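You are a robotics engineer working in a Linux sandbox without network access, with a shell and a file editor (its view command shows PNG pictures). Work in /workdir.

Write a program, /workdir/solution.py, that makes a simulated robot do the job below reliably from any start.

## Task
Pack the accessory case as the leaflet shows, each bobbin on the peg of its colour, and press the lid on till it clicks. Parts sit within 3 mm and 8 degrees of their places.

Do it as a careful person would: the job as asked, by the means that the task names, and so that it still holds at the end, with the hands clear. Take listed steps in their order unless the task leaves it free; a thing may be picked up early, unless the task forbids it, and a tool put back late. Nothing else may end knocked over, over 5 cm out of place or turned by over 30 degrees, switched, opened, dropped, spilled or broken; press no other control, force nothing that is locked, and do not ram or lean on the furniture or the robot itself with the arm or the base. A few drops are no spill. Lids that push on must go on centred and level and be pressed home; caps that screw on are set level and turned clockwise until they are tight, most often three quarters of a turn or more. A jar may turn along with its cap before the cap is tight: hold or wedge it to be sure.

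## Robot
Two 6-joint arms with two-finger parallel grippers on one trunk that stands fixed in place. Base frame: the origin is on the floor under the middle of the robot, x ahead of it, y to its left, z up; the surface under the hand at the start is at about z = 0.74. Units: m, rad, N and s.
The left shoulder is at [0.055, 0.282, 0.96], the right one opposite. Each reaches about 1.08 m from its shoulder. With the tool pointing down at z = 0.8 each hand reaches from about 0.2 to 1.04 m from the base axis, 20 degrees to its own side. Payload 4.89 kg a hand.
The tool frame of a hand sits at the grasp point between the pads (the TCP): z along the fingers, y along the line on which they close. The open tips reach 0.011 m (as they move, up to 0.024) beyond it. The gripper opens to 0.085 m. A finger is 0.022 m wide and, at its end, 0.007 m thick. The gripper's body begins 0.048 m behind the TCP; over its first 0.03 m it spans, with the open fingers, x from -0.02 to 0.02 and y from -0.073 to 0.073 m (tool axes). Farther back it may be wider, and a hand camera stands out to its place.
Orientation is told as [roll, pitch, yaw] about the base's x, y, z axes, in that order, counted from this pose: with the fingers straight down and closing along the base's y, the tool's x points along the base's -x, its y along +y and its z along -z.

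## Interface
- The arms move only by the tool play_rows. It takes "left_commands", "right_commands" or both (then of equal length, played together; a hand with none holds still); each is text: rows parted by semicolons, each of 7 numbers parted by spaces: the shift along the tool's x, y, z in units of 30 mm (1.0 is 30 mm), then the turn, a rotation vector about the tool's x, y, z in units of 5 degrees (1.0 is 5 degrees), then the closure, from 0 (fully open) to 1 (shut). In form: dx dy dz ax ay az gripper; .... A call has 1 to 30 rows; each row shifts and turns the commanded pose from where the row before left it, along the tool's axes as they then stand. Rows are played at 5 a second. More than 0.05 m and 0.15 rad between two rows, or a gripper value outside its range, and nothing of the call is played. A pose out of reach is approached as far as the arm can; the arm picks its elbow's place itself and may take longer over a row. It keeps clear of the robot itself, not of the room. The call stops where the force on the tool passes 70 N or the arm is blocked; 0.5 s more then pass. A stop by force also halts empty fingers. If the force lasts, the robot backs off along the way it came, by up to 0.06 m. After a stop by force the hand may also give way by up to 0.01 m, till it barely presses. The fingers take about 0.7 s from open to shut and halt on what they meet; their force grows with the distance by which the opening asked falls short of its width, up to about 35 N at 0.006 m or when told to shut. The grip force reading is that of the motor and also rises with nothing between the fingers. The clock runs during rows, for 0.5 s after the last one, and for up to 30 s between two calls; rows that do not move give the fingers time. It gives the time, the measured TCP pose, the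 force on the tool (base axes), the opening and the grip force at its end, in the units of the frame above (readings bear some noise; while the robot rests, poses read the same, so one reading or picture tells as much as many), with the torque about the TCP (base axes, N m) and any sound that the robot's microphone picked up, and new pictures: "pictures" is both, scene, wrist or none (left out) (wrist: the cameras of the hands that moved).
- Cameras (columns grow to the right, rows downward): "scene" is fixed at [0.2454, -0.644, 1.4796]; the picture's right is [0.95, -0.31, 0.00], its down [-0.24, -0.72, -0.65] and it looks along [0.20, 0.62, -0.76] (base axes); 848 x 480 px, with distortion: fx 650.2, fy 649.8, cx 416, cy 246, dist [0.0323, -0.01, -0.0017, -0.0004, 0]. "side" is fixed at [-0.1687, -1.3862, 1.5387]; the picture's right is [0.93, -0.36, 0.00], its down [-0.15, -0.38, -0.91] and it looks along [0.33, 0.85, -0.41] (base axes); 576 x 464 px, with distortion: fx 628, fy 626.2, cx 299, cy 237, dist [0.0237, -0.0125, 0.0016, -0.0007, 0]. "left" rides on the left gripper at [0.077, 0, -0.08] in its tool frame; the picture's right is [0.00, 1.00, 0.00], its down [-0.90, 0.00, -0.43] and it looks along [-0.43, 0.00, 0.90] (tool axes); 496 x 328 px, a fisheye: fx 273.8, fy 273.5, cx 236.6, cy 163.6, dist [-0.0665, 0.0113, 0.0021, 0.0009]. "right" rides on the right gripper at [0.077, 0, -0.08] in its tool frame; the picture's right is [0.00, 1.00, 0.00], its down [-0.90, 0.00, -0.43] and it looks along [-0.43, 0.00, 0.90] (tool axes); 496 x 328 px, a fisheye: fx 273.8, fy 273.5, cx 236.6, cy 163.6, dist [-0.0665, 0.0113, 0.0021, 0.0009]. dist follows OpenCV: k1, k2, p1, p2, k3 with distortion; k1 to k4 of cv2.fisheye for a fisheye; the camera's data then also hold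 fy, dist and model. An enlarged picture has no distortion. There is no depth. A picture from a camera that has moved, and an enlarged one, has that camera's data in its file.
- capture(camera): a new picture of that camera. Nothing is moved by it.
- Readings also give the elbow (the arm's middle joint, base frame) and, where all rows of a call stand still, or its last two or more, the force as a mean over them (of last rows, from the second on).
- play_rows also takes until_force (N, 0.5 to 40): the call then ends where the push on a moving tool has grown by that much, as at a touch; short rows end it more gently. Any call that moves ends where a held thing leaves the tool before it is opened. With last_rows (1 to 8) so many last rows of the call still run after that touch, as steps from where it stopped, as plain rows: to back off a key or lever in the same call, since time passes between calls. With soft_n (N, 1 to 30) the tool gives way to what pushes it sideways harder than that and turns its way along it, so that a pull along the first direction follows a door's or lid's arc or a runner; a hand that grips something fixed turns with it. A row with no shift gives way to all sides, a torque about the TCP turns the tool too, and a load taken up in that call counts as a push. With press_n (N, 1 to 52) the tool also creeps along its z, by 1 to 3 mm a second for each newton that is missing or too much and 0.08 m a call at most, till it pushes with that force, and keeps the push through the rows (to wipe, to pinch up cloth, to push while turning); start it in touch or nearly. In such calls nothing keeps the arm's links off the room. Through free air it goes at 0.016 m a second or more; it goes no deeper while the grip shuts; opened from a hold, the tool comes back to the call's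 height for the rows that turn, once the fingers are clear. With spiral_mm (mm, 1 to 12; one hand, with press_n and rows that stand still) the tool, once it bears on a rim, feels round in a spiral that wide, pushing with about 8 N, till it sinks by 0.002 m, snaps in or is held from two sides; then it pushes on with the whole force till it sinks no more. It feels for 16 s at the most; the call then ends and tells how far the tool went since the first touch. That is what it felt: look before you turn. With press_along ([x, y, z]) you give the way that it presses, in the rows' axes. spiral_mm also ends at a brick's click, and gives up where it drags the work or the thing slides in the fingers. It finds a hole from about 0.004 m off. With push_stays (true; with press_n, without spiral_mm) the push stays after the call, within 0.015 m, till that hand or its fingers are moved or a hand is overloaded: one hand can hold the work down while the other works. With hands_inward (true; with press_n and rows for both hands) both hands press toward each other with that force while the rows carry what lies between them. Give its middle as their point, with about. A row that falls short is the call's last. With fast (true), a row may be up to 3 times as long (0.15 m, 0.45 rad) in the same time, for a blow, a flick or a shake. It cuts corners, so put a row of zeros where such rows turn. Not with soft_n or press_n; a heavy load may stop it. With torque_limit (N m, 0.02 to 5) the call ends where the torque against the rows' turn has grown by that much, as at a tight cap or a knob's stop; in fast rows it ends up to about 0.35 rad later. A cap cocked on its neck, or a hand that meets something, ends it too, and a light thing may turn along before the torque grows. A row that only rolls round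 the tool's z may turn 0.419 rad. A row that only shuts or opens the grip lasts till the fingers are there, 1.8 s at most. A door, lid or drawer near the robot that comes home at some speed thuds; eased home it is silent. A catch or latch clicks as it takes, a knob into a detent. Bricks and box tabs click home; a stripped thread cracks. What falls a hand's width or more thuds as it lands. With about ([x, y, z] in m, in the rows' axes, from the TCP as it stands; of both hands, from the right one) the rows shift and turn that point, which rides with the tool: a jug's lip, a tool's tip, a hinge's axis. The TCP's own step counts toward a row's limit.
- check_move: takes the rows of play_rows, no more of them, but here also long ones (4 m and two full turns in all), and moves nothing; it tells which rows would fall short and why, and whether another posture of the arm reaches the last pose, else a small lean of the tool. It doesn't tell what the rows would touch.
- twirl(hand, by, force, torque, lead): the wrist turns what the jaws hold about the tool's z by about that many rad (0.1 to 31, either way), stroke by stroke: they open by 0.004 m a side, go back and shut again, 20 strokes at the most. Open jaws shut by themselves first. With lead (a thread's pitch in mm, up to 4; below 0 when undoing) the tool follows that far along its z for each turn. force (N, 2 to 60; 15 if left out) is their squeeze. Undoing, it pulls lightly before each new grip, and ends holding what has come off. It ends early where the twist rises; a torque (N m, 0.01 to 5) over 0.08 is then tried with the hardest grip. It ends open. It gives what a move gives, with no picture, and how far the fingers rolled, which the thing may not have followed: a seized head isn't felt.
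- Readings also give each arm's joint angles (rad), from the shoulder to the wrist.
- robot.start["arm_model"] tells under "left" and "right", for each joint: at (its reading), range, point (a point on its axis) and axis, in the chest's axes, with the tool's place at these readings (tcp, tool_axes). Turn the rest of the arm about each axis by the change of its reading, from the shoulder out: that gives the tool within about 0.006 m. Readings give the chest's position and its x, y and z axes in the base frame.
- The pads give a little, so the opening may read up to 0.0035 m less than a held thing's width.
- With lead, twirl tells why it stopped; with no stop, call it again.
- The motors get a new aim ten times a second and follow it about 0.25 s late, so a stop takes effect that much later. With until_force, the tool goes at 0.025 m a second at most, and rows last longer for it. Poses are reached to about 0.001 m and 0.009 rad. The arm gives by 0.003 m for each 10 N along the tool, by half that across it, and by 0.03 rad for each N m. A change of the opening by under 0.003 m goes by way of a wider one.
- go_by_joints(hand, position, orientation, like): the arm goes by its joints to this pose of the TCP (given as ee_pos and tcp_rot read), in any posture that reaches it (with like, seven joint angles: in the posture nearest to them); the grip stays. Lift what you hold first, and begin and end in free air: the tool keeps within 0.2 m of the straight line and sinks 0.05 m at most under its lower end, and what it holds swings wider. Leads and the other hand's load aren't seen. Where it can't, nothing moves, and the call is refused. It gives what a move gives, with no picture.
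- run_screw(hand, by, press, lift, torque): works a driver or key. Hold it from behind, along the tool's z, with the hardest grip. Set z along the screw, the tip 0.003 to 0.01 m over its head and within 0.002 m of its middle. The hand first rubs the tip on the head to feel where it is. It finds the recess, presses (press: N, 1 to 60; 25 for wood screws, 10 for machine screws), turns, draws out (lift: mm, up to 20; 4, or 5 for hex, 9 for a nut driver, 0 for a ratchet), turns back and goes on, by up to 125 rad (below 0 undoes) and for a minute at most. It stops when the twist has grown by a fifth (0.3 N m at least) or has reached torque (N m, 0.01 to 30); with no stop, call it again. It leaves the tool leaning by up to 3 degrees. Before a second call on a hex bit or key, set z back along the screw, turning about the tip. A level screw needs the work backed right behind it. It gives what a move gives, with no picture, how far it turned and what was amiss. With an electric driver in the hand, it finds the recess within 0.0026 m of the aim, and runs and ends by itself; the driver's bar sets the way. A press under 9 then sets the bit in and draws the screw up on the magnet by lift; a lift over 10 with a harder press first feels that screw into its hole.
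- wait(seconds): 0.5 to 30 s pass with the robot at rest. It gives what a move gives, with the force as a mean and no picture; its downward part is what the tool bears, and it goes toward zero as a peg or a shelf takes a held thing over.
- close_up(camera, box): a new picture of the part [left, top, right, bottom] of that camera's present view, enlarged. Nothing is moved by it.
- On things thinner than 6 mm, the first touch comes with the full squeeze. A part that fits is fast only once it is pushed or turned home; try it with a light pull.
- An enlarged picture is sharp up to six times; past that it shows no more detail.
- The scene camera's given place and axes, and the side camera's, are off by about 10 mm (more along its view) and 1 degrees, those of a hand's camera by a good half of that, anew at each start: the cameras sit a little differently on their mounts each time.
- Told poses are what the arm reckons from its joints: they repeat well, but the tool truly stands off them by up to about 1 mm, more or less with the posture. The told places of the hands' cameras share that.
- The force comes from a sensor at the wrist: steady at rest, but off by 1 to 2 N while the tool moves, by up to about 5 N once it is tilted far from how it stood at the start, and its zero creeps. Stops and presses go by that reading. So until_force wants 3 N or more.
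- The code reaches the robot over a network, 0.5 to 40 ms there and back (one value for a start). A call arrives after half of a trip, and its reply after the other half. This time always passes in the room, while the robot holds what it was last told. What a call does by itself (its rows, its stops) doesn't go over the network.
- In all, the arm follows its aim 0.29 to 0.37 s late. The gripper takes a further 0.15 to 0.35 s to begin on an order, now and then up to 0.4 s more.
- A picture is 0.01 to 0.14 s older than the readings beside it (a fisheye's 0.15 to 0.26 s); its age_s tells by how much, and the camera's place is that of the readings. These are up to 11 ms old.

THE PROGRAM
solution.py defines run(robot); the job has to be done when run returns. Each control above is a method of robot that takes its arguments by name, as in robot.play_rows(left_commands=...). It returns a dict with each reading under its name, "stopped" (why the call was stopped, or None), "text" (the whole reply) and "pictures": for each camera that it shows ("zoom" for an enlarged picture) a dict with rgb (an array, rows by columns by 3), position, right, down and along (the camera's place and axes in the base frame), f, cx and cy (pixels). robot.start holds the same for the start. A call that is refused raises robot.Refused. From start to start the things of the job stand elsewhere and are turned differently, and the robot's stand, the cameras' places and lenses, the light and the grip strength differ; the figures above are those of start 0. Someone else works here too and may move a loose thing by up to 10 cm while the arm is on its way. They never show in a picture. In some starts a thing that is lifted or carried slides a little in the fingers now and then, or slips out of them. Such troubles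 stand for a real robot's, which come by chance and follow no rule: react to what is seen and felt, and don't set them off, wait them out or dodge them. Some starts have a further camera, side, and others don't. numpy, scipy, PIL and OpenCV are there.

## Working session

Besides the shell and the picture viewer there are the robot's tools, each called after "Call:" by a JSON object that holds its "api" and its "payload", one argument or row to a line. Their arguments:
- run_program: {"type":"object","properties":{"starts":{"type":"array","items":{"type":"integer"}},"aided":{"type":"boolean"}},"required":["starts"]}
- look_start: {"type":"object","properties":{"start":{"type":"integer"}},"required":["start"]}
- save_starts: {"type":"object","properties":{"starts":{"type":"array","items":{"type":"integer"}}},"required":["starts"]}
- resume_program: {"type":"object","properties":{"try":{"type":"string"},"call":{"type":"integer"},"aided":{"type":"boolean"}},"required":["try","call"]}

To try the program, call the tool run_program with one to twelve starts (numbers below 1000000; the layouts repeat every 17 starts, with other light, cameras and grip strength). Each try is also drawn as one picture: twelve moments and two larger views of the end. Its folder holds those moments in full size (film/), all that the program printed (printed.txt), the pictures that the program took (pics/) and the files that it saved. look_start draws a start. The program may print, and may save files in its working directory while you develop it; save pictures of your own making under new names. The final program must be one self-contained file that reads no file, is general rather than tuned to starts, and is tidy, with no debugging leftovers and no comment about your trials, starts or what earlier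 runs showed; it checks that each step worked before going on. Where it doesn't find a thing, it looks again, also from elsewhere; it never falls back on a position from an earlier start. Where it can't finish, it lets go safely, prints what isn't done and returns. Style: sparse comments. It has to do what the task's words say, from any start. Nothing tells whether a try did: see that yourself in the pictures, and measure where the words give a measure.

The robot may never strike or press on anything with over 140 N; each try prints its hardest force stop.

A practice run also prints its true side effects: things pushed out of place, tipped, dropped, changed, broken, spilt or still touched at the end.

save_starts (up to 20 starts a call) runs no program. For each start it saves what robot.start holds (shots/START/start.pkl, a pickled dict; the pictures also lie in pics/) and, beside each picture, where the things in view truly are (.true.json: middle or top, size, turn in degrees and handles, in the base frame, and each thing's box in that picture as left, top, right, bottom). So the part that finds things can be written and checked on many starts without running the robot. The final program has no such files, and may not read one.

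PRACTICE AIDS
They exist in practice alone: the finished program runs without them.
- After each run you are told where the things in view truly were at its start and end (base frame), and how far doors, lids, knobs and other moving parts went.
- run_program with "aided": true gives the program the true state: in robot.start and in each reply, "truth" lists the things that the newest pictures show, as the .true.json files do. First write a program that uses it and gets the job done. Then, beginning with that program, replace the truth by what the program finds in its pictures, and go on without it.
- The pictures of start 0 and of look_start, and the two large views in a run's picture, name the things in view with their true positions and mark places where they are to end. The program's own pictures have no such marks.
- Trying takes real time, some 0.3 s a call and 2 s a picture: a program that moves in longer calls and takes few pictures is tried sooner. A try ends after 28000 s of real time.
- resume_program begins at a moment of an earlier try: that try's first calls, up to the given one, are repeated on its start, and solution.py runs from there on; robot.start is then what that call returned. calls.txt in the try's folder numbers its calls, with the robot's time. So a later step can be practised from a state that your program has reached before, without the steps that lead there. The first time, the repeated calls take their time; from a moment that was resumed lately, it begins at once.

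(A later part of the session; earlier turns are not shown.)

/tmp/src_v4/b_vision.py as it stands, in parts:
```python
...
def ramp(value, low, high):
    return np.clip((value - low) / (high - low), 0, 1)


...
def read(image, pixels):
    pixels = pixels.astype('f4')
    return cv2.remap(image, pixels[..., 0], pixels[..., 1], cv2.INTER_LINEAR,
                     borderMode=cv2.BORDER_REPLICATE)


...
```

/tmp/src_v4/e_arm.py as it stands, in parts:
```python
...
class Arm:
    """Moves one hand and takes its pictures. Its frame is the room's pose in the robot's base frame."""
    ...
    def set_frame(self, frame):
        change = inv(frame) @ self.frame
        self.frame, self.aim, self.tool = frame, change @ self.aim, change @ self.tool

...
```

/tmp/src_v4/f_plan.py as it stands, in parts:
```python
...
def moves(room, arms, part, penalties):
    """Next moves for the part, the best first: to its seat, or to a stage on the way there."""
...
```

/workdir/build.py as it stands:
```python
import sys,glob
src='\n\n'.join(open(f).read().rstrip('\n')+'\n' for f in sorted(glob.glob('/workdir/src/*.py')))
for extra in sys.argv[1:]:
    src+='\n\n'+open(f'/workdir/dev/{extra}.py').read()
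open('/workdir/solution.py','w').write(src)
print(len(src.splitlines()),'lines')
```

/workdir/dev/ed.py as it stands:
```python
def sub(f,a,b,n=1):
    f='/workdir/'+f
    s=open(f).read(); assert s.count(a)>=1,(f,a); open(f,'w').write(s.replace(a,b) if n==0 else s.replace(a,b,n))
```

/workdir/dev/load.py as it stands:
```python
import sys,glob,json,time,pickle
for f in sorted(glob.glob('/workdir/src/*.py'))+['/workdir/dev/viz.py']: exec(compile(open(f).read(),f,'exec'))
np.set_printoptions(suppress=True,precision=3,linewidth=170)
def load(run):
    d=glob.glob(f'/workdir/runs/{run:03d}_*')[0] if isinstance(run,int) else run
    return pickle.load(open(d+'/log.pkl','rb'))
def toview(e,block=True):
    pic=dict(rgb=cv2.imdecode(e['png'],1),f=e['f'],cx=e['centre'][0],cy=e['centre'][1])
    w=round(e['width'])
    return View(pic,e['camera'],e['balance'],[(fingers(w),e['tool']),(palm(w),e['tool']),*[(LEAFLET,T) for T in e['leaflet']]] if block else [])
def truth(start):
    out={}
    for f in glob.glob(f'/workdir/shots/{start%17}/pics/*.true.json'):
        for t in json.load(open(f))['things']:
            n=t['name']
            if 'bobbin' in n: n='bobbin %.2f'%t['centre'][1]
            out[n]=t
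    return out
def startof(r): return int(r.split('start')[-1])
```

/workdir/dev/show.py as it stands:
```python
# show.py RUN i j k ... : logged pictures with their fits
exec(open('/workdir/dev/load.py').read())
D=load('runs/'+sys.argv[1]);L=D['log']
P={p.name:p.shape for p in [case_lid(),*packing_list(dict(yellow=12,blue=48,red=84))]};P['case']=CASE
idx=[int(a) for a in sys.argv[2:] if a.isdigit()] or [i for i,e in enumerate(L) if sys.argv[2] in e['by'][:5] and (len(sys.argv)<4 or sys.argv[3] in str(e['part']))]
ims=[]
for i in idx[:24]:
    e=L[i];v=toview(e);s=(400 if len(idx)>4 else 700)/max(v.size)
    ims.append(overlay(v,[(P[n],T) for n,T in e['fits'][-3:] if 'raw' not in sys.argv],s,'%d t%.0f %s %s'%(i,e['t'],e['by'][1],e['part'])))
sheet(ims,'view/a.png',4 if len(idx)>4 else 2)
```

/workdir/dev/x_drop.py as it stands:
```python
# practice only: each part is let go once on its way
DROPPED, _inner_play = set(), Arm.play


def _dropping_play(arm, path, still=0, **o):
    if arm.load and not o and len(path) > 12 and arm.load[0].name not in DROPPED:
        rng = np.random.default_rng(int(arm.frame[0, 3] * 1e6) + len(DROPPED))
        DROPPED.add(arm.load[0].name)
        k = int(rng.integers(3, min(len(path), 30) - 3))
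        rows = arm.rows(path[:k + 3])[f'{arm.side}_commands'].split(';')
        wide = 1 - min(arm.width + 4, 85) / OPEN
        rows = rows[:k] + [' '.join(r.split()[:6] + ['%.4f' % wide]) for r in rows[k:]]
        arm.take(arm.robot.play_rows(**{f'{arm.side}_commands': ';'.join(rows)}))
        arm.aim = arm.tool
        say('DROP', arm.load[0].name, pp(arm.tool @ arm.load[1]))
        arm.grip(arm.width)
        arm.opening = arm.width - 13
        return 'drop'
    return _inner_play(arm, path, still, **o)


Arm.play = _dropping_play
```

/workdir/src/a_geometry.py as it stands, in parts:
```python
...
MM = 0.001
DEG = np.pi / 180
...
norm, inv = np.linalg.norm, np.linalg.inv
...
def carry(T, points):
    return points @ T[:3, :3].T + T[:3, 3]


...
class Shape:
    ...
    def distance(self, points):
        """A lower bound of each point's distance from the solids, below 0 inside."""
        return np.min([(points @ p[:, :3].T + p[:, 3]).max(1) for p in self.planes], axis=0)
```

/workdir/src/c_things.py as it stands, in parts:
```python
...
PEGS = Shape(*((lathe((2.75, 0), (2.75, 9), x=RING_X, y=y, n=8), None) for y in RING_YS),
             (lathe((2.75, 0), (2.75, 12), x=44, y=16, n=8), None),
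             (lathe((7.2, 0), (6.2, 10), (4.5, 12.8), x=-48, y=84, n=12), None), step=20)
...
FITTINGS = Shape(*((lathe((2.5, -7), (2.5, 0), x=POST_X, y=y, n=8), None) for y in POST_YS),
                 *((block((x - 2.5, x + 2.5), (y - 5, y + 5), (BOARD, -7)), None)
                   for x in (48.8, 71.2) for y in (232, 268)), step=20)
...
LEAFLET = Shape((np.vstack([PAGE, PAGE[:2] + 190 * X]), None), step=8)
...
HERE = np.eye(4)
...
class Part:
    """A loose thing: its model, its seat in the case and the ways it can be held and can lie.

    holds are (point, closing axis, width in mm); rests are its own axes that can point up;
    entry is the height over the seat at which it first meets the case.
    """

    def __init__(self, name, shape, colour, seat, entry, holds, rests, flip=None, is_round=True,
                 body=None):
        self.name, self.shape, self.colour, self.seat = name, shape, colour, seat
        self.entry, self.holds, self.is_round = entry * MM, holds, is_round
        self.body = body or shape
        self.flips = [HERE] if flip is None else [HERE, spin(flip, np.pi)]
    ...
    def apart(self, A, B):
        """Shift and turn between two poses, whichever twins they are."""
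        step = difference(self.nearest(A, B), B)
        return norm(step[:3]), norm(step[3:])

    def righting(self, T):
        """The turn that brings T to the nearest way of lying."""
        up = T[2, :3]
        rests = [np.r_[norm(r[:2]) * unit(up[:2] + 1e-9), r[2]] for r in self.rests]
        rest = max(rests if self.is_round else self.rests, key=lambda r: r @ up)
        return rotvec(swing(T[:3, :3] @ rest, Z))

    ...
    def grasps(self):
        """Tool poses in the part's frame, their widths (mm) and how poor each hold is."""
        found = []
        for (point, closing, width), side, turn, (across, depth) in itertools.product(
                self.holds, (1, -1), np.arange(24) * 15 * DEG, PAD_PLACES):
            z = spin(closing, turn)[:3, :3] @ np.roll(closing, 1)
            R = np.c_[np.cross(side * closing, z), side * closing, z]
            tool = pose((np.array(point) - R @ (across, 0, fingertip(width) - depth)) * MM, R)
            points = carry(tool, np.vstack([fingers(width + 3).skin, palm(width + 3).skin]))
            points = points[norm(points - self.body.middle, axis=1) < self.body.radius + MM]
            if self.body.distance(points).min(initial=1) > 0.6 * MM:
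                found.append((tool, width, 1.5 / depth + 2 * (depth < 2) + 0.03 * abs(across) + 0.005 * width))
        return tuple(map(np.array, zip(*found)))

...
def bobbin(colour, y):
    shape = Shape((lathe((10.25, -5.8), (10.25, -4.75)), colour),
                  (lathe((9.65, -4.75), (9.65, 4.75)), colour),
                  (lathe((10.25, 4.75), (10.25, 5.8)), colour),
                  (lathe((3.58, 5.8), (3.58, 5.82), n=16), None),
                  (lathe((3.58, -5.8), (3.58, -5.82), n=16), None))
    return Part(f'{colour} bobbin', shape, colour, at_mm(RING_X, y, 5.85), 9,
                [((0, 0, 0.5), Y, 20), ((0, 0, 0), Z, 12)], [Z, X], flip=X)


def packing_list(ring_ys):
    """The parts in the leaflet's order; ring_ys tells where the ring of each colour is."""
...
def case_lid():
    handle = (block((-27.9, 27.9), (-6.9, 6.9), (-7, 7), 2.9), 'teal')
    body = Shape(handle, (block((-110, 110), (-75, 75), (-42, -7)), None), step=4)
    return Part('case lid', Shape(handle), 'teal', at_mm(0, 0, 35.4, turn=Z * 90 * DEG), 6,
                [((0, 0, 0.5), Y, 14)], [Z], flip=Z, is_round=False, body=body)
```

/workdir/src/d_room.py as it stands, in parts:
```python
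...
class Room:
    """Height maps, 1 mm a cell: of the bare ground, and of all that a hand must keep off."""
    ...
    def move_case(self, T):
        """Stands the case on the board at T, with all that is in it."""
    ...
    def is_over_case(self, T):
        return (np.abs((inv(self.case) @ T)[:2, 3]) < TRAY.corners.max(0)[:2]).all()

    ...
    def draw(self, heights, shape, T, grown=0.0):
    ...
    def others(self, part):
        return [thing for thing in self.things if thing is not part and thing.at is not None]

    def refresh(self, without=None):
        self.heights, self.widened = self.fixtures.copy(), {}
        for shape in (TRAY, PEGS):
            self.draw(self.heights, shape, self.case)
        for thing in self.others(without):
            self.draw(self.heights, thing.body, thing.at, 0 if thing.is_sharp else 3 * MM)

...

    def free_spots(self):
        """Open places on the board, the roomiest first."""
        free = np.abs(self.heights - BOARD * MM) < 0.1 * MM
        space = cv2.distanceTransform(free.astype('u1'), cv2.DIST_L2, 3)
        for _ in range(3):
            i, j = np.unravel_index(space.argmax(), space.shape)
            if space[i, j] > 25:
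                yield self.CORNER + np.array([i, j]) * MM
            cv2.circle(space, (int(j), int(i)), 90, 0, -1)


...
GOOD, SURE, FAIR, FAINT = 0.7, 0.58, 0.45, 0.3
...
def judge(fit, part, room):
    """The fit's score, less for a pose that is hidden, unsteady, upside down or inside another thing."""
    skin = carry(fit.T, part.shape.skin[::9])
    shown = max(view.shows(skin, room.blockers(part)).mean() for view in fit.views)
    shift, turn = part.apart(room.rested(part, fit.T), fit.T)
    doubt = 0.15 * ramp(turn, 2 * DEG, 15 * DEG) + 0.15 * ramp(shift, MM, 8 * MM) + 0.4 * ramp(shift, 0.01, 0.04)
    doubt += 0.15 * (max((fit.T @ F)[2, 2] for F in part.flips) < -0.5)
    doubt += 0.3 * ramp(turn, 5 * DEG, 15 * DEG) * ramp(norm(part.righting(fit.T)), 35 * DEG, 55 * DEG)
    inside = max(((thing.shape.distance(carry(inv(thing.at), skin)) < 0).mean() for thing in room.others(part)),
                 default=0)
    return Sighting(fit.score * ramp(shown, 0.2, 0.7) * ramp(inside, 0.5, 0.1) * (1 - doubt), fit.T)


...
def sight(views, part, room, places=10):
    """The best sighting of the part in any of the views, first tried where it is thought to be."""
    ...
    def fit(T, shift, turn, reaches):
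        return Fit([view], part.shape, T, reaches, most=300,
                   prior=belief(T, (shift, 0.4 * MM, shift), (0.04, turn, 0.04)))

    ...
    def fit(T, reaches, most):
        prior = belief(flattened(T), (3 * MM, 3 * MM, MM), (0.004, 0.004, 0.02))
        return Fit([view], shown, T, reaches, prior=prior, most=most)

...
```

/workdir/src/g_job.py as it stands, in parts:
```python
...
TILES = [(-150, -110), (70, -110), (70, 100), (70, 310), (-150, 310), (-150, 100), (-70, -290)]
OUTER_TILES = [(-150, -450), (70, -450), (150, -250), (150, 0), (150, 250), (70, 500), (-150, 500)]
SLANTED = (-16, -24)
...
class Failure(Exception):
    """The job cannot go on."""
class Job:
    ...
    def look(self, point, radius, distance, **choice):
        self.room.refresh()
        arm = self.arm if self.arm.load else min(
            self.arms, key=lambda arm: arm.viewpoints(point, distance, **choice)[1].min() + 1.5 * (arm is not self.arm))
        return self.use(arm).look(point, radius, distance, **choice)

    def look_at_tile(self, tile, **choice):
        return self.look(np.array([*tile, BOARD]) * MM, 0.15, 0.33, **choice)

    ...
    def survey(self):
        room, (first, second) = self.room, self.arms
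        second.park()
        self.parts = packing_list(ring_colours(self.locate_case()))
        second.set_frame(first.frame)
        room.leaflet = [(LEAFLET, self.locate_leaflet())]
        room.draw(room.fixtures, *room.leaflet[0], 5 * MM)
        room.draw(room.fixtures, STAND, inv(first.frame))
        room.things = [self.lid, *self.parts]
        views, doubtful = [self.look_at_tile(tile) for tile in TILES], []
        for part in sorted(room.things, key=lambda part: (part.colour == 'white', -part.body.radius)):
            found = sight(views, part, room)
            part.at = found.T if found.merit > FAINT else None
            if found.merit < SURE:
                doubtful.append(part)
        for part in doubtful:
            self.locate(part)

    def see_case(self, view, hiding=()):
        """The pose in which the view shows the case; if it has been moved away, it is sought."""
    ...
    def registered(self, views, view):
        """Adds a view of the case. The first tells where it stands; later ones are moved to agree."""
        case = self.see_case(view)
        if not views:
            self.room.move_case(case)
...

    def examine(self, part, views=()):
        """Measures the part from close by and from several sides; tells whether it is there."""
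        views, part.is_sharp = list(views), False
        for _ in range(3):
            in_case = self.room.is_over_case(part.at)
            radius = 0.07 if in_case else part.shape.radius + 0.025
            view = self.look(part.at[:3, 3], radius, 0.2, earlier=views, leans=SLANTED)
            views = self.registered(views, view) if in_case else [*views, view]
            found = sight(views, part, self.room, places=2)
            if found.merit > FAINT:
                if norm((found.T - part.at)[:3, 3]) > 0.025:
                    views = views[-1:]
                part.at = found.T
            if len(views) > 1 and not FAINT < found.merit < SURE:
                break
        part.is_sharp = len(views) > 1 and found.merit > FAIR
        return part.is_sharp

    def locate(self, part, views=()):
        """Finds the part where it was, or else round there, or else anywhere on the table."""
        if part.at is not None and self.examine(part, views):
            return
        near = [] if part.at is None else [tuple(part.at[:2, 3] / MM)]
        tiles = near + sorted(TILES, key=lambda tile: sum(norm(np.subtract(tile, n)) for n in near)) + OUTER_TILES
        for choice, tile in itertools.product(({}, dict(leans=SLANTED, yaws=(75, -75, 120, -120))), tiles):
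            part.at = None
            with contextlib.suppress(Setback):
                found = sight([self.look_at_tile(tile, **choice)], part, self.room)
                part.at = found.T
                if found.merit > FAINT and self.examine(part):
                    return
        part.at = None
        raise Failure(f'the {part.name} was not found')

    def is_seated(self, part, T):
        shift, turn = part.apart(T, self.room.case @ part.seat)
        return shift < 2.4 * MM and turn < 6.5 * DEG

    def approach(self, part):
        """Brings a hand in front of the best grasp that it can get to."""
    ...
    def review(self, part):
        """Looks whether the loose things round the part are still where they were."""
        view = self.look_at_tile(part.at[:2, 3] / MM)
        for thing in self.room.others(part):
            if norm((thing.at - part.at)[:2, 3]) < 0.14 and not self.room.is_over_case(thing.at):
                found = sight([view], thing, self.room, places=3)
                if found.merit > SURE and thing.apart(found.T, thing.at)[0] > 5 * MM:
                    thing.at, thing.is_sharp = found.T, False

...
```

Call:
{"api": "run_program", "payload": {
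  "starts": [45,50,38,46,42,35],
  "aided": true
}}

```text
start 45: the program ran to its end; ended at 1151 s after 672 calls; force stops 0; side effects: none; picture: runs/013_start45/film.png
truly, at the start (base frame, m): plastic bobbin middle [0.39, 0.045, 0.767], turned -90.0 degrees; plastic bobbin middle [0.39, -0.015, 0.767], turned -90.0 degrees; plastic bobbin middle [0.39, 0.105, 0.767], turned -90.0 degrees; spool stopper middle [0.303, 0.151, 0.748], turned -58.0 degrees; copper thimble middle [0.35, 0.009, 0.763], turned -97.0 degrees; tape measure middle [0.497, 0.334, 0.755], turned -49.0 degrees; oil dropper middle [0.363, 0.249, 0.789], turned 174.0 degrees; needle tube middle [0.58, 0.255, 0.765], turned 127.0 degrees; buttonhole slide middle [0.423, 0.231, 0.761], turned -112.0 degrees; cleaning brush middle [0.496, 0.203, 0.76], turned -38.0 degrees; case lid middle [0.413, -0.276, 0.777], turned -37.0 degrees; accessory case middle [0.52, 0.005, 0.767], turned -90.0 degrees; accessory board middle [0.475, 0.005, 0.753], turned -90.0 degrees; accessory leaflet middle [0.752, 0.036, 0.873], turned -94.0 degrees
truly, at the end (base frame, m): plastic bobbin middle [0.514, 0.088, 0.774], turned 111.0 degrees; plastic bobbin middle [0.514, 0.052, 0.774], turned -6.0 degrees; plastic bobbin middle [0.514, 0.016, 0.774], turned -77.0 degrees; spool stopper middle [0.564, 0.02, 0.776], turned 164.0 degrees; copper thimble middle [0.472, 0.088, 0.778], turned -158.0 degrees; tape measure middle [0.564, 0.076, 0.77], turned -32.0 degrees; oil dropper middle [0.563, -0.053, 0.772], turned 179.0 degrees; needle tube middle [0.514, -0.054, 0.77], turned 0.0 degrees; buttonhole slide middle [0.472, 0.029, 0.77], turned -90.0 degrees; cleaning brush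 middle [0.472, -0.058, 0.769], turned -90.0 degrees; case lid middle [0.52, 0.004, 0.786], turned -90.0 degrees
t 1151 cpu 106

start 50: the program ran to its end; ended at 1040 s after 617 calls; force stops 0; side effects: none; picture: runs/013_start50/film.png
truly, at the start (base frame, m): plastic bobbin middle [0.49, -0.055, 0.767], turned -90.0 degrees; plastic bobbin middle [0.49, -0.115, 0.767], turned -90.0 degrees; plastic bobbin middle [0.49, 0.005, 0.767], turned -90.0 degrees; spool stopper middle [0.457, -0.231, 0.761], turned 19.0 degrees; copper thimble middle [0.645, 0.26, 0.748], turned 168.0 degrees; tape measure middle [0.411, 0.226, 0.755], turned -53.0 degrees; oil dropper middle [0.41, 0.143, 0.776], turned 147.0 degrees; needle tube middle [0.68, 0.155, 0.765], turned 150.0 degrees; buttonhole slide middle [0.413, 0.027, 0.758], turned -6.0 degrees; cleaning brush middle [0.574, 0.206, 0.76], turned -117.0 degrees; case lid middle [0.528, -0.367, 0.775], turned 178.0 degrees; accessory case middle [0.62, -0.095, 0.767], turned -90.0 degrees; accessory board middle [0.575, -0.095, 0.753], turned -90.0 degrees
truly, at the end (base frame, m): plastic bobbin middle [0.614, -0.011, 0.774], turned -85.0 degrees; plastic bobbin middle [0.614, -0.047, 0.774], turned -108.0 degrees; plastic bobbin middle [0.614, -0.083, 0.774], turned 78.0 degrees; spool stopper middle [0.664, -0.079, 0.776], turned 160.0 degrees; copper thimble middle [0.572, -0.011, 0.778], turned -72.0 degrees; tape measure middle [0.665, -0.023, 0.77], turned -47.0 degrees; oil dropper middle [0.664, -0.152, 0.772], turned 0.0 degrees; needle tube middle [0.614, -0.153, 0.77], turned 179.0 degrees; buttonhole slide middle [0.572, -0.071, 0.77], turned 90.0 degrees; cleaning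 brush middle [0.573, -0.157, 0.769], turned -90.0 degrees; case lid middle [0.62, -0.095, 0.786], turned 90.0 degrees
t 1040 cpu 79

start 38: the program ran to its end; ended at 1166 s after 687 calls; force stops 0; side effects: none; picture: runs/013_start38/film.png
truly, at the start (base frame, m): plastic bobbin middle [0.39, -0.055, 0.767], turned -90.0 degrees; plastic bobbin middle [0.39, -0.115, 0.767], turned -90.0 degrees; plastic bobbin middle [0.39, 0.005, 0.767], turned -90.0 degrees; spool stopper middle [0.468, 0.151, 0.761], turned -14.0 degrees; copper thimble middle [0.347, -0.101, 0.763], turned -109.0 degrees; tape measure middle [0.545, 0.251, 0.748], turned 8.0 degrees; oil dropper middle [0.345, 0.019, 0.789], turned 84.0 degrees; needle tube middle [0.58, 0.155, 0.765], turned 139.0 degrees; buttonhole slide middle [0.433, 0.232, 0.757], turned -97.0 degrees; cleaning brush middle [0.365, 0.195, 0.76], turned -128.0 degrees; case lid middle [0.435, -0.341, 0.777], turned -171.0 degrees; accessory leaflet middle [0.785, -0.116, 0.873], turned -92.0 degrees; accessory case middle [0.52, -0.095, 0.767], turned -90.0 degrees; accessory board middle [0.475, -0.095, 0.753], turned -90.0 degrees
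truly, at the end (base frame, m): plastic bobbin middle [0.514, -0.011, 0.774], turned 177.0 degrees; plastic bobbin middle [0.514, -0.046, 0.774], turned -178.0 degrees; plastic bobbin middle [0.514, -0.083, 0.774], turned -11.0 degrees; spool stopper middle [0.564, -0.079, 0.776], turned 19.0 degrees; copper thimble middle [0.472, -0.011, 0.778], turned -18.0 degrees; tape measure middle [0.564, -0.022, 0.77], turned 103.0 degrees; oil dropper middle [0.565, -0.153, 0.772], turned 179.0 degrees; needle tube middle [0.514, -0.152, 0.77], turned -180.0 degrees; buttonhole slide middle [0.472, -0.07, 0.77], turned -90.0 degrees; cleaning brush middle [0.472, -0.156, 0.769], turned -90.0 degrees; case lid middle [0.52, -0.095, 0.786], turned -90.0 degrees
t 1166 cpu 117  measure:e measure is not in the fingers as meant

start 46: the program ran to its end; ended at 1137 s after 694 calls; force stops 0; side effects: none; picture: runs/013_start46/film.png
truly, at the start (base frame, m): plastic bobbin middle [0.34, 0.045, 0.767], turned -90.0 degrees; plastic bobbin middle [0.34, -0.015, 0.767], turned -90.0 degrees; plastic bobbin middle [0.34, 0.105, 0.767], turned -90.0 degrees; spool stopper middle [0.247, -0.115, 0.748], turned -175.0 degrees; copper thimble middle [0.263, 0.159, 0.75], turned -175.0 degrees; tape measure middle [0.284, 0.227, 0.761], turned -158.0 degrees; oil dropper middle [0.278, 0.021, 0.789], turned 142.0 degrees; needle tube middle [0.53, 0.255, 0.765], turned 136.0 degrees; buttonhole slide middle [0.529, 0.34, 0.748], turned 29.0 degrees; cleaning brush middle [0.273, 0.085, 0.76], turned -31.0 degrees; case lid middle [0.402, -0.248, 0.777], turned -87.0 degrees; accessory leaflet middle [0.708, 0.058, 0.873], turned -93.0 degrees;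 accessory case middle [0.47, 0.005, 0.767], turned -90.0 degrees; accessory board middle [0.425, 0.005, 0.753], turned -90.0 degrees
truly, at the end (base frame, m): plastic bobbin middle [0.464, 0.089, 0.774], turned -58.0 degrees; plastic bobbin middle [0.464, 0.053, 0.774], turned -16.0 degrees; plastic bobbin middle [0.464, 0.017, 0.774], turned -142.0 degrees; spool stopper middle [0.514, 0.021, 0.776], turned 63.0 degrees; copper thimble middle [0.133, 0.112, 0.054], turned -43.0 degrees; tape measure middle [0.515, 0.077, 0.77], turned 23.0 degrees; oil dropper middle [0.514, -0.052, 0.772], turned -2.0 degrees; needle tube middle [0.463, -0.052, 0.77], turned 0.0 degrees; buttonhole slide middle [0.422, 0.029, 0.77], turned 90.0 degrees; cleaning brush middle [0.422, -0.056, 0.769], turned -89.0 degrees; case lid middle [0.402, -0.248, 0.777], turned -87.0 degrees
Not in place: copper thimble, case lid (the copper thimble was not found)
t 1137 cpu 90  thimble:the copper thimble was not found

start 42: the program ran to its end; ended at 568 s after 323 calls; force stops 0; side effects: none; picture: runs/013_start42/film.png
truly, at the start (base frame, m): plastic bobbin middle [0.39, 0.045, 0.767], turned -90.0 degrees; plastic bobbin middle [0.39, -0.015, 0.767], turned -90.0 degrees; plastic bobbin middle [0.39, 0.105, 0.767], turned -90.0 degrees; spool stopper middle [0.346, -0.063, 0.761], turned 177.0 degrees; copper thimble middle [0.367, 0.357, 0.75], turned 66.0 degrees; tape measure middle [0.5, 0.268, 0.761], turned 110.0 degrees; oil dropper middle [0.613, 0.348, 0.776], turned -165.0 degrees; needle tube middle [0.58, 0.255, 0.765], turned 149.0 degrees; buttonhole slide middle [0.312, 0.021, 0.757], turned 115.0 degrees; cleaning brush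 middle [0.504, 0.164, 0.76], turned 55.0 degrees; case lid middle [0.442, -0.252, 0.777], turned 147.0 degrees; accessory leaflet middle [0.775, -0.041, 0.873], turned -80.0 degrees; accessory case middle [0.52, 0.005, 0.767], turned -90.0 degrees; accessory board middle [0.475, 0.005, 0.753], turned -90.0 degrees
truly, at the end (base frame, m): plastic bobbin middle [0.39, 0.045, 0.767], turned -90.0 degrees; plastic bobbin middle [0.472, 0.031, 0.768], turned -9.0 degrees; plastic bobbin middle [0.514, 0.017, 0.774], turned 3.0 degrees; spool stopper middle [0.564, 0.021, 0.776], turned -139.0 degrees; copper thimble middle [0.367, 0.357, 0.75], turned 66.0 degrees; tape measure middle [0.564, 0.077, 0.77], turned 111.0 degrees; oil dropper middle [0.562, -0.052, 0.772], turned -180.0 degrees; needle tube middle [0.58, 0.255, 0.765], turned 153.0 degrees; buttonhole slide middle [0.312, 0.021, 0.757], turned 115.0 degrees; cleaning brush middle [0.504, 0.164, 0.76], turned 55.0 degrees; case lid middle [0.442, -0.252, 0.777], turned 147.0 degrees
Not in place: blue bobbin, red bobbin, needle tube, cleaning brush, buttonhole slide, copper thimble, case lid (the blue bobbin could not be put in its place)
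t 568 cpu 81 e bobbin:the blue bobbin is out of reach; e bobbin:the blue bobbin is out of reach; e bobbin:the blue bobbin is out of reach; e bobbin:the blue bobbin is out of reach; e bobbin:the blue bobbin is out of reach; e bobbin:the blue bobbin is out of reach; e bobbin:the blue bobbin is out of reach; e bobbin:the blue bobbin is out of reach; e bobbin:the blue bobbin is out of reach; e bobbin:lue bobbin co

start 35: the program ran to its end; ended at 903 s after 415 calls; force stops 0; side effects: none; picture: runs/013_start35/film.png
truly, at the start (base frame, m): plastic bobbin middle [0.44, 0.095, 0.767], turned -90.0 degrees; plastic bobbin middle [0.44, 0.035, 0.767], turned -90.0 degrees; plastic bobbin middle [0.44, 0.155, 0.767], turned -90.0 degrees; spool stopper middle [0.61, 0.22, 0.761], turned -21.0 degrees; copper thimble middle [0.464, 0.407, 0.75], turned 136.0 degrees; tape measure middle [0.403, 0.399, 0.748], turned 4.0 degrees; oil dropper middle [0.461, 0.217, 0.789], turned -29.0 degrees; needle tube middle [0.63, 0.305, 0.765], turned 160.0 degrees; buttonhole slide middle [0.396, 0.257, 0.761], turned 28.0 degrees; cleaning brush middle [0.515, 0.346, 0.76], turned -91.0 degrees; case lid middle [0.546, -0.207, 0.777], turned -105.0 degrees; accessory case middle [0.57, 0.055, 0.767], turned -90.0 degrees; accessory board middle [0.525, 0.055, 0.753], turned -90.0 degrees; accessory leaflet middle [0.826, -0.026, 0.873], turned -94.0 degrees
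truly, at the end (base frame, m): plastic bobbin middle [0.44, 0.095, 0.767], turned -90.0 degrees; plastic bobbin middle [0.44, 0.035, 0.767], turned -90.0 degrees; plastic bobbin middle [0.44, 0.155, 0.767], turned -90.0 degrees; spool stopper middle [0.615, 0.086, 0.783], turned 111.0 degrees; copper thimble middle [0.464, 0.407, 0.75], turned 136.0 degrees; tape measure middle [0.403, 0.399, 0.748], turned 4.0 degrees; oil dropper middle [0.613, -0.003, 0.772], turned -179.0 degrees; needle tube middle [0.63, 0.305, 0.765], turned 160.0 degrees; buttonhole slide middle [0.396, 0.257, 0.761], turned 28.0 degrees; cleaning brush middle [0.515, 0.346, 0.76], turned -90.0 degrees; case lid middle [0.546, -0.207, 0.777], turned -105.0 degrees
Not in place: spool stopper, tape measure, yellow bobbin, blue bobbin, red bobbin, needle tube, cleaning brush, buttonhole slide, copper thimble, case lid (the spool stopper was not found)
t 902 cpu 273  stopper:the spool stopper was not found
```

```bash
cd /workdir; awk '/DROP spool/{f=1} f' runs/013_start35/trace.txt | sed -E "s/ +/ /g; s/\[ /[/g" | cut -c1-130 | head -50; n=$(awk '/DROP spool/{f=1} f' runs/013_start35/trace.txt | grep -m1 ' pic ' | awk '{print $3}'); OMP_NUM_THREADS=1 timeout 200 python dev/show.py 013_start35 $n $((n+1)) $((n+2)) $((n+3))
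```

```text
 215.9 DROP spool stopper [40. 128. 40.9] z[0 -1 100]
 217.1 -> grip asked 18.1 width 18.1 force 0.0
 217.1 !! travel Setback('drop')
 218.7 -> grip asked 5.1 width 4.1 force 0.0
 218.7 recover 
 219.9 -> grip asked 5.1 width 4.1 force 0.1
 221.6 -> grip asked 21.0 width 21.1 force 0.1
 224.0 review 
 227.3 pic 31 left
 227.3 -> sight needle tube n1 merit 0.75 [59.6 250. -3.3] z[-1 100 0]
 227.3 locate spool stopper
 231.0 pic 32 left
 231.0 -> sight spool stopper n1 merit 0.76 [39. 156.7 -6. ] z[1 -1 100]
 242.6 pic 33 left
 242.6 -> sight spool stopper n2 merit 0.77 [39.2 156.5 -5.9] z[1 0 100]
 242.6 -> is_seated False spool stopper [-4.4 141. -14.4]mm [0.1 0.4 -0. ]deg
 242.6 pick [39.2 156.5 -5.9] z[1 0 100]
 246.2 -> approach left w14 seat tool [39.4 156.5 15.4] z[-1 0 -100]
 246.2 pic 34 left
 246.2 pick fit score 0.84 0.82 [0.2 -0.1 -0.1]mm [-0.1 -0.1 -0.7]deg 
 250.3 -> play {'until_force': 5} | None | at [39.9 156.4 31.9] F[-0.2 -0.3 -0.8] w28.0 | 
 252.7 -> play {'until_force': 5} | None | at [40.2 156.5 15.8] F[-0.2 0.4 -0.6] w28.0 | 
 254.4 -> grip asked 5.0 width 14.0 force 26.3
 254.4 place None
 260.4 -> play {} | stopped in row 26 (left hand): the held thing left the tool; the commanded pose is now the measured one | at [
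 260.4 !! travel Setback('stopped in row 26 (left hand): the held thing left the tool; the commanded pose is now the measured one'
 261.6 -> grip asked 5.0 width 4.3 force 0.1
 261.6 recover 
 262.8 -> grip asked 5.0 width 4.3 force 0.1
 264.5 -> grip asked 21.0 width 21.1 force 0.1
 266.9 review 
 269.8 pic 35 left
 269.8 locate spool stopper
 273.1 pic 36 left
 273.1 -> sight_case [0.6 -0. 0.1]mm [0.1 0.1 0.1]deg
 273.1 -> sight spool stopper n1 merit 0.50 [45. 30.9 14.9] z[1 47 88]
 279.6 pic 37 left
 279.6 -> sight_case [0.3 -0.6 -0.6]mm [0.2 -0.1 0.1]deg
 279.6 -> sight spool stopper n2 merit 0.42 [45.4 30.8 14.4] z[1 47 88]
 286.3 pic 38 left
 286.3 -> sight_case [-0.8 -0.7 -0.6]mm [0.1 -0.3 0.1]deg
 286.3 -> sight spool stopper n3 merit 0.41 [45.4 30.8 14.3] z[1 46 89]
 292.4 pic 39 left
 292.4 -> sight spool stopper n1 merit 0.51 [-13.2 99.2 9.3] z[1 -99 -15]
 301.3 pic 40 left
 301.3 -> sight_case [-0.6 -1. -0.3]mm [0.1 -0.2 0.1]deg
 301.3 -> sight spool stopper n1 merit 0.26 [26.1 98. -2. ] z[-2 -96 29]
 312.7 pic 41 left
 312.7 -> sight_case [-0.6 -0.3 0.2]mm [0. -0.1 0.1]deg
 312.7 -> sight spool stopper n2 merit 0.08 [-10. 96.9 9. ] z[6 -93 -36]
```

View /workdir/view/a.png

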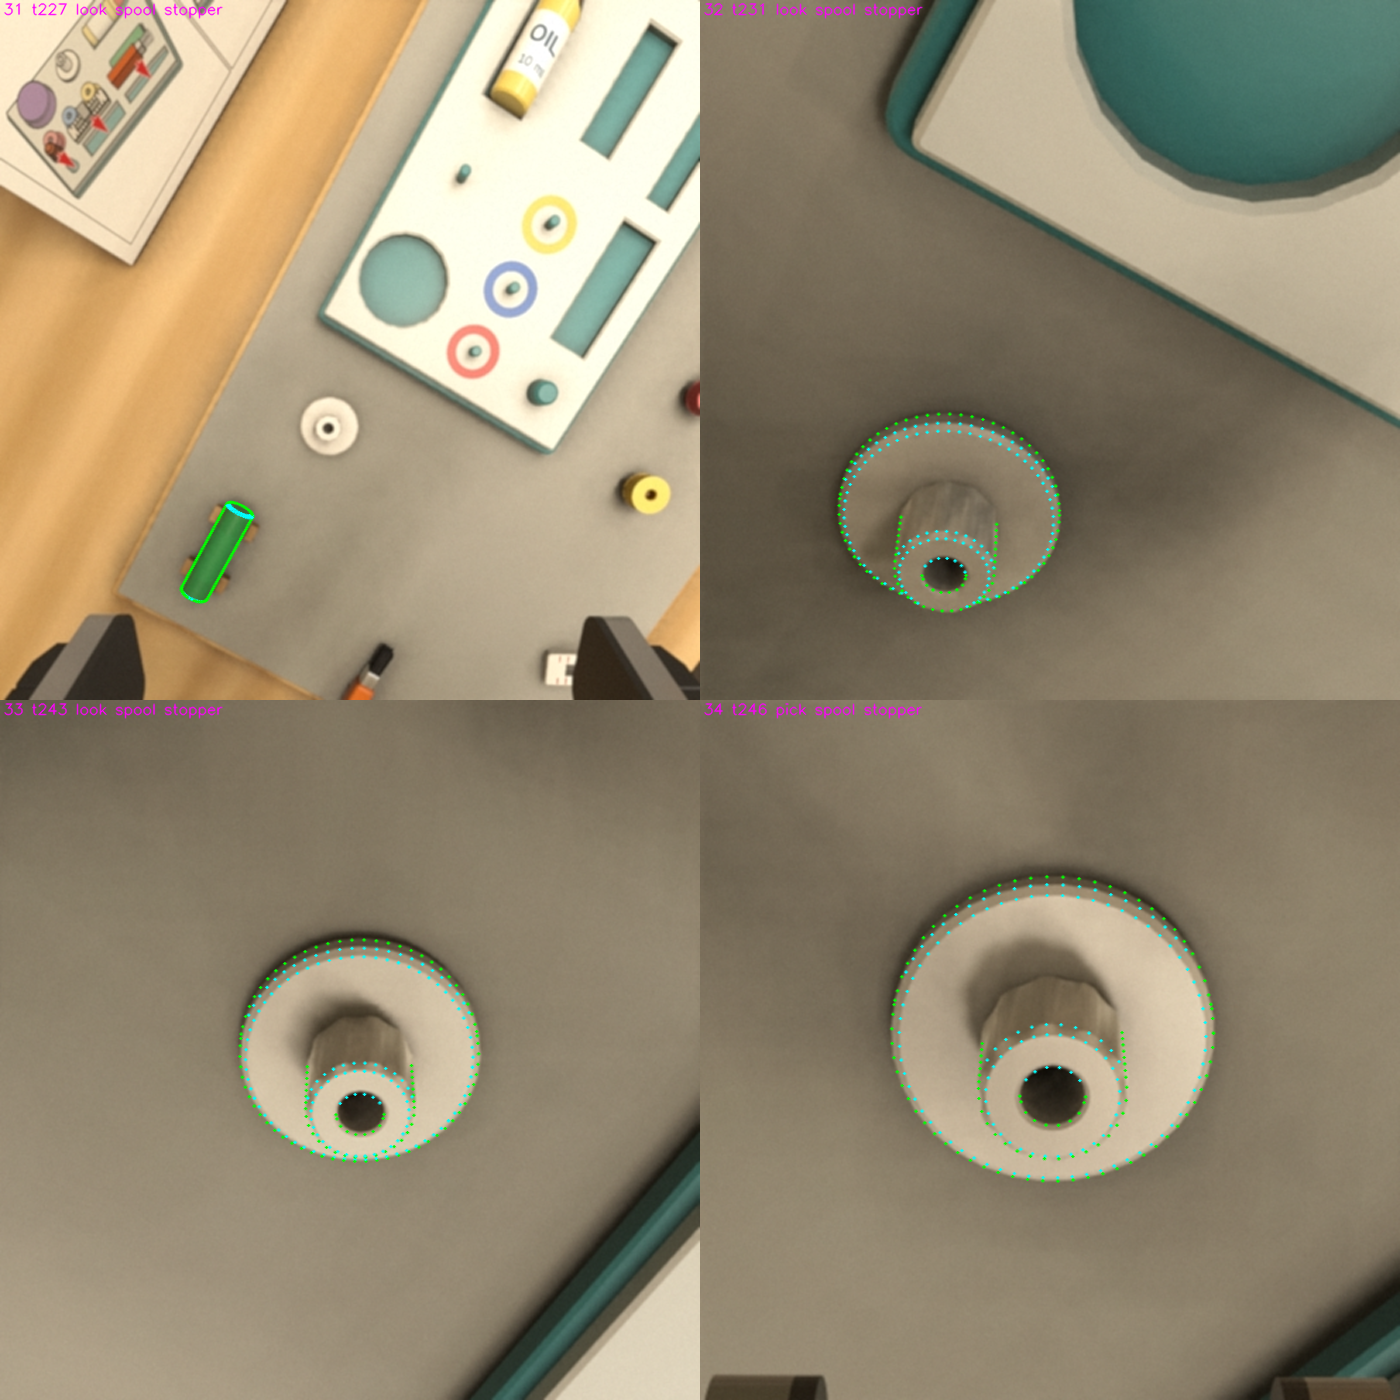

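```bash
cd /workdir; cat > /tmp/e.py <<'EOF'
exec(open('dev/ed.py').read())
sub('src/d_room.py','''    def free_spots(self):''','''    def props_up(self, part, T):
        """Whether the part at T touches a peg or another thing, on which it may lean."""
        points = carry(T, part.hull)
        props = [(PEGS, self.case), (FITTINGS, HERE), *((thing.body, thing.at) for thing in self.others(part))]
        return any(shape.distance(carry(inv(place), points)).min() < MM for shape, place in props
                   if norm(carry(place, shape.middle) - T[:3, 3]) < shape.radius + part.body.radius)

    def free_spots(self):''')
sub('src/d_room.py','''    doubt += 0.15 * (max((fit.T @ F)[2, 2] for F in part.flips) < -0.5)
    doubt += 0.3 * ramp(turn, 5 * DEG, 15 * DEG) * ramp(norm(part.righting(fit.T)), 35 * DEG, 55 * DEG)
''','''    doubt += 0.3 * ramp(turn, 5 * DEG, 15 * DEG) * ramp(norm(part.righting(fit.T)), 35 * DEG, 55 * DEG)
    if doubt > 0.05 and len(fit.views) > 1 and room.props_up(part, fit.T):
        doubt = 0.05 + 0.1 * doubt
    doubt += 0.15 * (max((fit.T @ F)[2, 2] for F in part.flips) < -0.5)
''')
sub('src/c_things.py','''    holds are (point, closing axis, width in mm); rests are its own axes that can point up;
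    entry is the height over the seat at which it first meets the case.''','''    holds are (point, closing axis, width in mm) and, for a makeshift, a cost; rests are its own
    axes that can point up; entry is the height over the seat at which it first meets the case.''')
sub('src/c_things.py','''        for (point, closing, width), side, turn, (across, depth) in itertools.product(''','''        for (point, closing, width, *cost), side, turn, (across, depth) in itertools.product(''')
sub('src/c_things.py','''                found.append((tool, width, 1.5 / depth + 2 * (depth < 2) + 0.03 * abs(across) + 0.005 * width))''','''                poor = sum(cost) + 1.5 / depth + 2 * (depth < 2) + 0.03 * abs(across) + 0.005 * width
                found.append((tool, width, poor))''')
sub('src/c_things.py','''[((0, 0, 0.5), Y, 20), ((0, 0, 0), Z, 12)]''','''[((0, 0, 0.5), Y, 20), ((0, 0, 0), Z, 12), ((0, 0, 4.5), Y, 20, 2)]''')
s=open('src/g_job.py').read()
i,j=s.index('    def examine('),s.index('    def is_seated(')
s=s[:i]+'''    def examine(self, part, views=()):
        """Measures the part from close by and from several sides; tells how surely it is there."""
        part.is_sharp = False
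        for _ in range(3):
            in_case = self.room.is_over_case(part.at)
            radius = 0.07 if in_case else part.shape.radius + 0.025
            view = self.look(part.at[:3, 3], radius, 0.2, earlier=views, leans=SLANTED)
            views = self.registered(views, view) if in_case else [*views, view]
            found = sight(views, part, self.room, places=2)
            if found.merit > FAINT:
                if norm((found.T - part.at)[:3, 3]) > 0.025:
                    views = views[-1:]
                part.at = found.T
            if len(views) > 1 and not FAINT < found.merit < SURE:
                break
        merit = found.merit if len(views) > 1 else 0
        part.is_sharp = merit > FAINT
        return merit

    def locate(self, part, views=()):
        """Finds the part where it was, or else round there, or else anywhere on the table."""
        last = part.at
        near = [] if last is None else [tuple(last[:2, 3] / MM)]
        tiles = near + sorted(TILES, key=lambda tile: sum(norm(np.subtract(tile, n)) for n in near)) + OUTER_TILES
        for least, choice in ((FAIR, {}), (0.35, dict(leans=SLANTED, yaws=(75, -75, 120, -120)))):
            part.at = last
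            if last is not None and self.examine(part, () if choice else views) > least:
                return
            for tile in tiles:
                part.at = None
                with contextlib.suppress(Setback):
                    found = sight([self.look_at_tile(tile, **choice)], part, self.room)
                    part.at = found.T
                    if found.merit > FAINT and self.examine(part) > least:
                        return
        part.at = None
        raise Failure(f'the {part.name} was not found')

'''+s[j:]
s=s.replace('''        for part in doubtful:
            self.locate(part)
''','''        for part in doubtful:
            with contextlib.suppress(Setback, Failure):
                self.locate(part)
''')
open('src/g_job.py','w').write(s)
EOF
python /tmp/e.py
cat > dev/t_replay.py <<'EOF'
# t_replay.py RUN part pic pic ... : sight on logged pictures, then the best moves
exec(open('/workdir/dev/load.py').read())
np.set_printoptions(precision=1)
D=load('runs/'+sys.argv[1]);L=D['log'];es=[L[int(i)] for i in sys.argv[3:]];e=es[0]
room=Room(); things=[case_lid(),*packing_list(dict(yellow=12,blue=48,red=84))]
P={p.name:p for p in things}
for k,T in D['seats'].items(): P[k].seat=T
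room.move_case(e['tray']); room.things=things
for k,T in e['things'].items(): P[k].at=T; P[k].is_sharp=T is not None and room.is_over_case(T)
room.leaflet=[(LEAFLET,T) for T in e['leaflet']]; room.draw(room.fixtures,*room.leaflet[0],5*MM)
job=Job.__new__(Job); job.room=room; job.find_case_again=lambda: None
part=next(p for p in things if sys.argv[2] in p.name); views=[]
for x in es:
    views=job.registered(views,toview(x)) if room.is_over_case(part.at) else [*views,toview(x)]
    f=sight(views,part,room,places=2); print('%.2f'%f.merit,f.T[:3,3]*1e3,f.T[:3,2]*100); part.at=f.T
class Rb: start=pickle.load(open('shots/%d/start.pkl'%(startof(sys.argv[1])%17),'rb'))
arms=[Arm(Rb,s,room) for s in ('left','right')]
for a in arms: a.set_frame(e['case'])
room.refresh(without=part); t=time.time()
for m in itertools.islice(moves(room,arms,part,[0,1]),3):
    T=m.lying@m.grasp; print(m.arm.side,m.width,m.opening,m.stage is None,T[:3,3]*1e3,T[:3,2]*100,'%.1f s'%(time.time()-t))
EOF
export OMP_NUM_THREADS=1; timeout 200 python dev/t_replay.py 013_start35 stopper 36 37 38;  awk '/DROP blue/{f=1} f' runs/013_start42/trace.txt | sed -E "s/ +/ /g; s/\[ /[/g" | cut -c1-130 | sed -n 8,22p
```

```text
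0.50 [45.  30.9 14.9] [ 1.5 47.  88.3]
0.51 [45.4 30.8 14.4] [ 1.3 46.7 88.4]
0.49 [45.4 30.8 14.3] [ 1.1 46.3 88.6]
left 14 28 True [45.6 40.7 33.2] [ -1.1 -46.3 -88.6] 0.8 s
left 14 28 True [45.6 40.7 33.2] [ -1.1 -46.3 -88.6] 0.8 s
left 14 28 True [45.6 40.7 33.2] [ -1.1 -46.3 -88.6] 0.8 s
 412.9 review 
 416.3 pic 60 left
 416.3 -> sight red bobbin n1 merit 0.81 [-130.3 39.8 -1.2] z[0 0 100]
 416.3 -> sight cleaning brush n1 merit 0.71 [-16.3 161.9 -14.1] z[7 -9 99]
 416.3 locate blue bobbin
 420.1 pic 61 left
 420.1 -> sight_case [0.3 0.3 0.3]mm [0.1 -0.1 0. ]deg
 420.1 -> sight blue bobbin n1 merit 0.77 [-48.3 25.6 1.1] z[0 -2 100]
 426.8 pic 62 left
 426.8 -> sight_case [0.4 -0.7 -0.1]mm [0.2 -0.1 0. ]deg
 426.8 -> sight blue bobbin n2 merit 0.71 [-48. 26. 0.2] z[-1 0 100]
 426.8 -> is_seated False blue bobbin [-42.3 -22.3 -5.7]mm [0.3 -0.4 -0. ]deg
 426.8 pick [-48. 26. 0.2] z[-1 0 100]
 426.8 !! approach Setback('the blue bobbin is out of reach')
 426.8 recover 
```

```bash
cd /workdir; cat > /tmp/e.py <<'EOF'
exec(open('dev/ed.py').read())
sub('src/g_job.py','thing.apart(found.T, thing.at)[0] > 5 * MM','norm((found.T - thing.at)[:2, 3]) > 8 * MM')
sub('dev/x_drop.py','k = int(rng.integers(3, min(len(path), 30) - 3))','k = int(rng.integers(min(len(path), 30) * 0.55, min(len(path), 30) - 2))')
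EOF
python /tmp/e.py; export OMP_NUM_THREADS=1; timeout 200 python dev/t_replay.py 013_start42 blue 61 62; timeout 500 python dev/t_sight.py 2>&1 | tail -15; head -20 dev/t_sight.py
```

```text
0.77 [-48.3  25.6   1.1] [ -0.2  -1.9 100. ]
0.71 [-48.   26.    0.2] [ -0.8  -0.5 100. ]
left 20 34 True [-48.2  25.9  25.8] [   0.8    0.5 -100. ] 1.4 s
left 20 34 True [-48.2  25.9  25.8] [   0.8    0.5 -100. ] 1.4 s
left 20 34 True [-48.2  25.9  25.8] [   0.8    0.5 -100. ] 1.4 s
runs/007_start23 19.7s 0.96 0.77 0.80 0.68 0.80 0.79 0.77 0.87 0.85 0.72 0.65
runs/007_start24 14.2s 0.97 0.89 0.81 0.68 0.84 0.74 0.81 0.85 0.88 0.72 0.76
runs/007_start25 13.9s 0.96 0.84 0.77 0.63 0.78 0.81 0.76 0.87 0.87 0.80 0.74
runs/007_start26 19.8s 0.93 0.81 0.62 0.59 0.77 0.83 0.72 0.83 0.81 0.72 0.67
runs/007_start27 21.0s 0.98 0.84 0.80 0.68 0.84 0.74 0.82 0.86 0.89 0.76 0.58
runs/007_start28 23.4s 0.99 0.84 0.47 0.68 0.78 0.84 0.51 0.88 0.87 0.73 0.74
   oil dropper merit 0.47 d 143.8 tilt 159 (true 0) yaw 0
   yellow bobbin merit 0.51 d 0.4 tilt 0 (true 0) yaw 0
runs/007_start29 20.8s 0.97 0.65 0.73 0.63 0.68 0.89 0.88 0.85 0.82 0.80 0.70
runs/007_start32 22.3s 0.98 0.71 0.72 0.63 0.80 0.87 0.77 0.85 0.86 0.74 0.52
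   spool stopper merit 0.52 d 0.5 tilt -1 (true 49) yaw 0
runs/007_start33 17.6s 0.98 0.82 0.79 0.62 0.69 0.63 0.77 0.85 0.85 0.80 0.76
runs/006_start18 22.8s 0.96 0.80 0.74 0.67 0.71 0.81 0.77 0.86 0.85 0.72 0.70
runs/006_start21 30.1s 0.98 0.77 0.70 0.64 0.71 0.82 0.75 0.85 0.85 0.65 0.64
runs/006_start22 12.9s 0.99 0.80 0.73 0.67 0.79 0.88 0.77 0.86 0.88 0.72 0.73
exec(open('/workdir/dev/load.py').read())
RUNS=sorted(glob.glob('runs/007_*'))+['runs/005_start0','runs/006_start18','runs/006_start21','runs/006_start22']
def setup(r):
    D=load(r);L=D['log'];case,mount,bal=D['arms']['left']
    room=Room();room.leaflet=[(LEAFLET,D['leaflet'][0])]
    parts=packing_list(dict(yellow=12,blue=48,red=84));room.things=[case_lid(),*parts]
    views=[toview(e) for e in L if 'look_at_tile' in e['by']]
    if '005' in r:
        views=[View(v.picture,raised(v.camera,0),v.balance,v.blockers) for v in views]
    tr=truth(startof(r));c=np.array(tr['accessory case']['centre'])+[0,0,.001]
    T={}
    for p in room.things:
        if 'bobbin' in p.name: t=dict(centre=c+np.array([-130,dict(yellow=100,red=40,blue=-20)[p.colour],-1])*MM,tilt=0,yaw=0)
        else: t=tr[p.name]
        T[p.name]=(np.array(t['centre'])-c,t['tilt'],t['yaw'])
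    return room,views,T
def jdg(p,at,T):
    if at is None: return 999,999,999
    c=carry(at,p.body.middle);tilt=angle(at[:3,2],Z)/DEG
    if len(p.flips)>1 and p.flips[1][2,2]<0: tilt=min(tilt,180-tilt)
```

```bash
cd /workdir; python build.py log x_drop
```

```text
1879 lines
```

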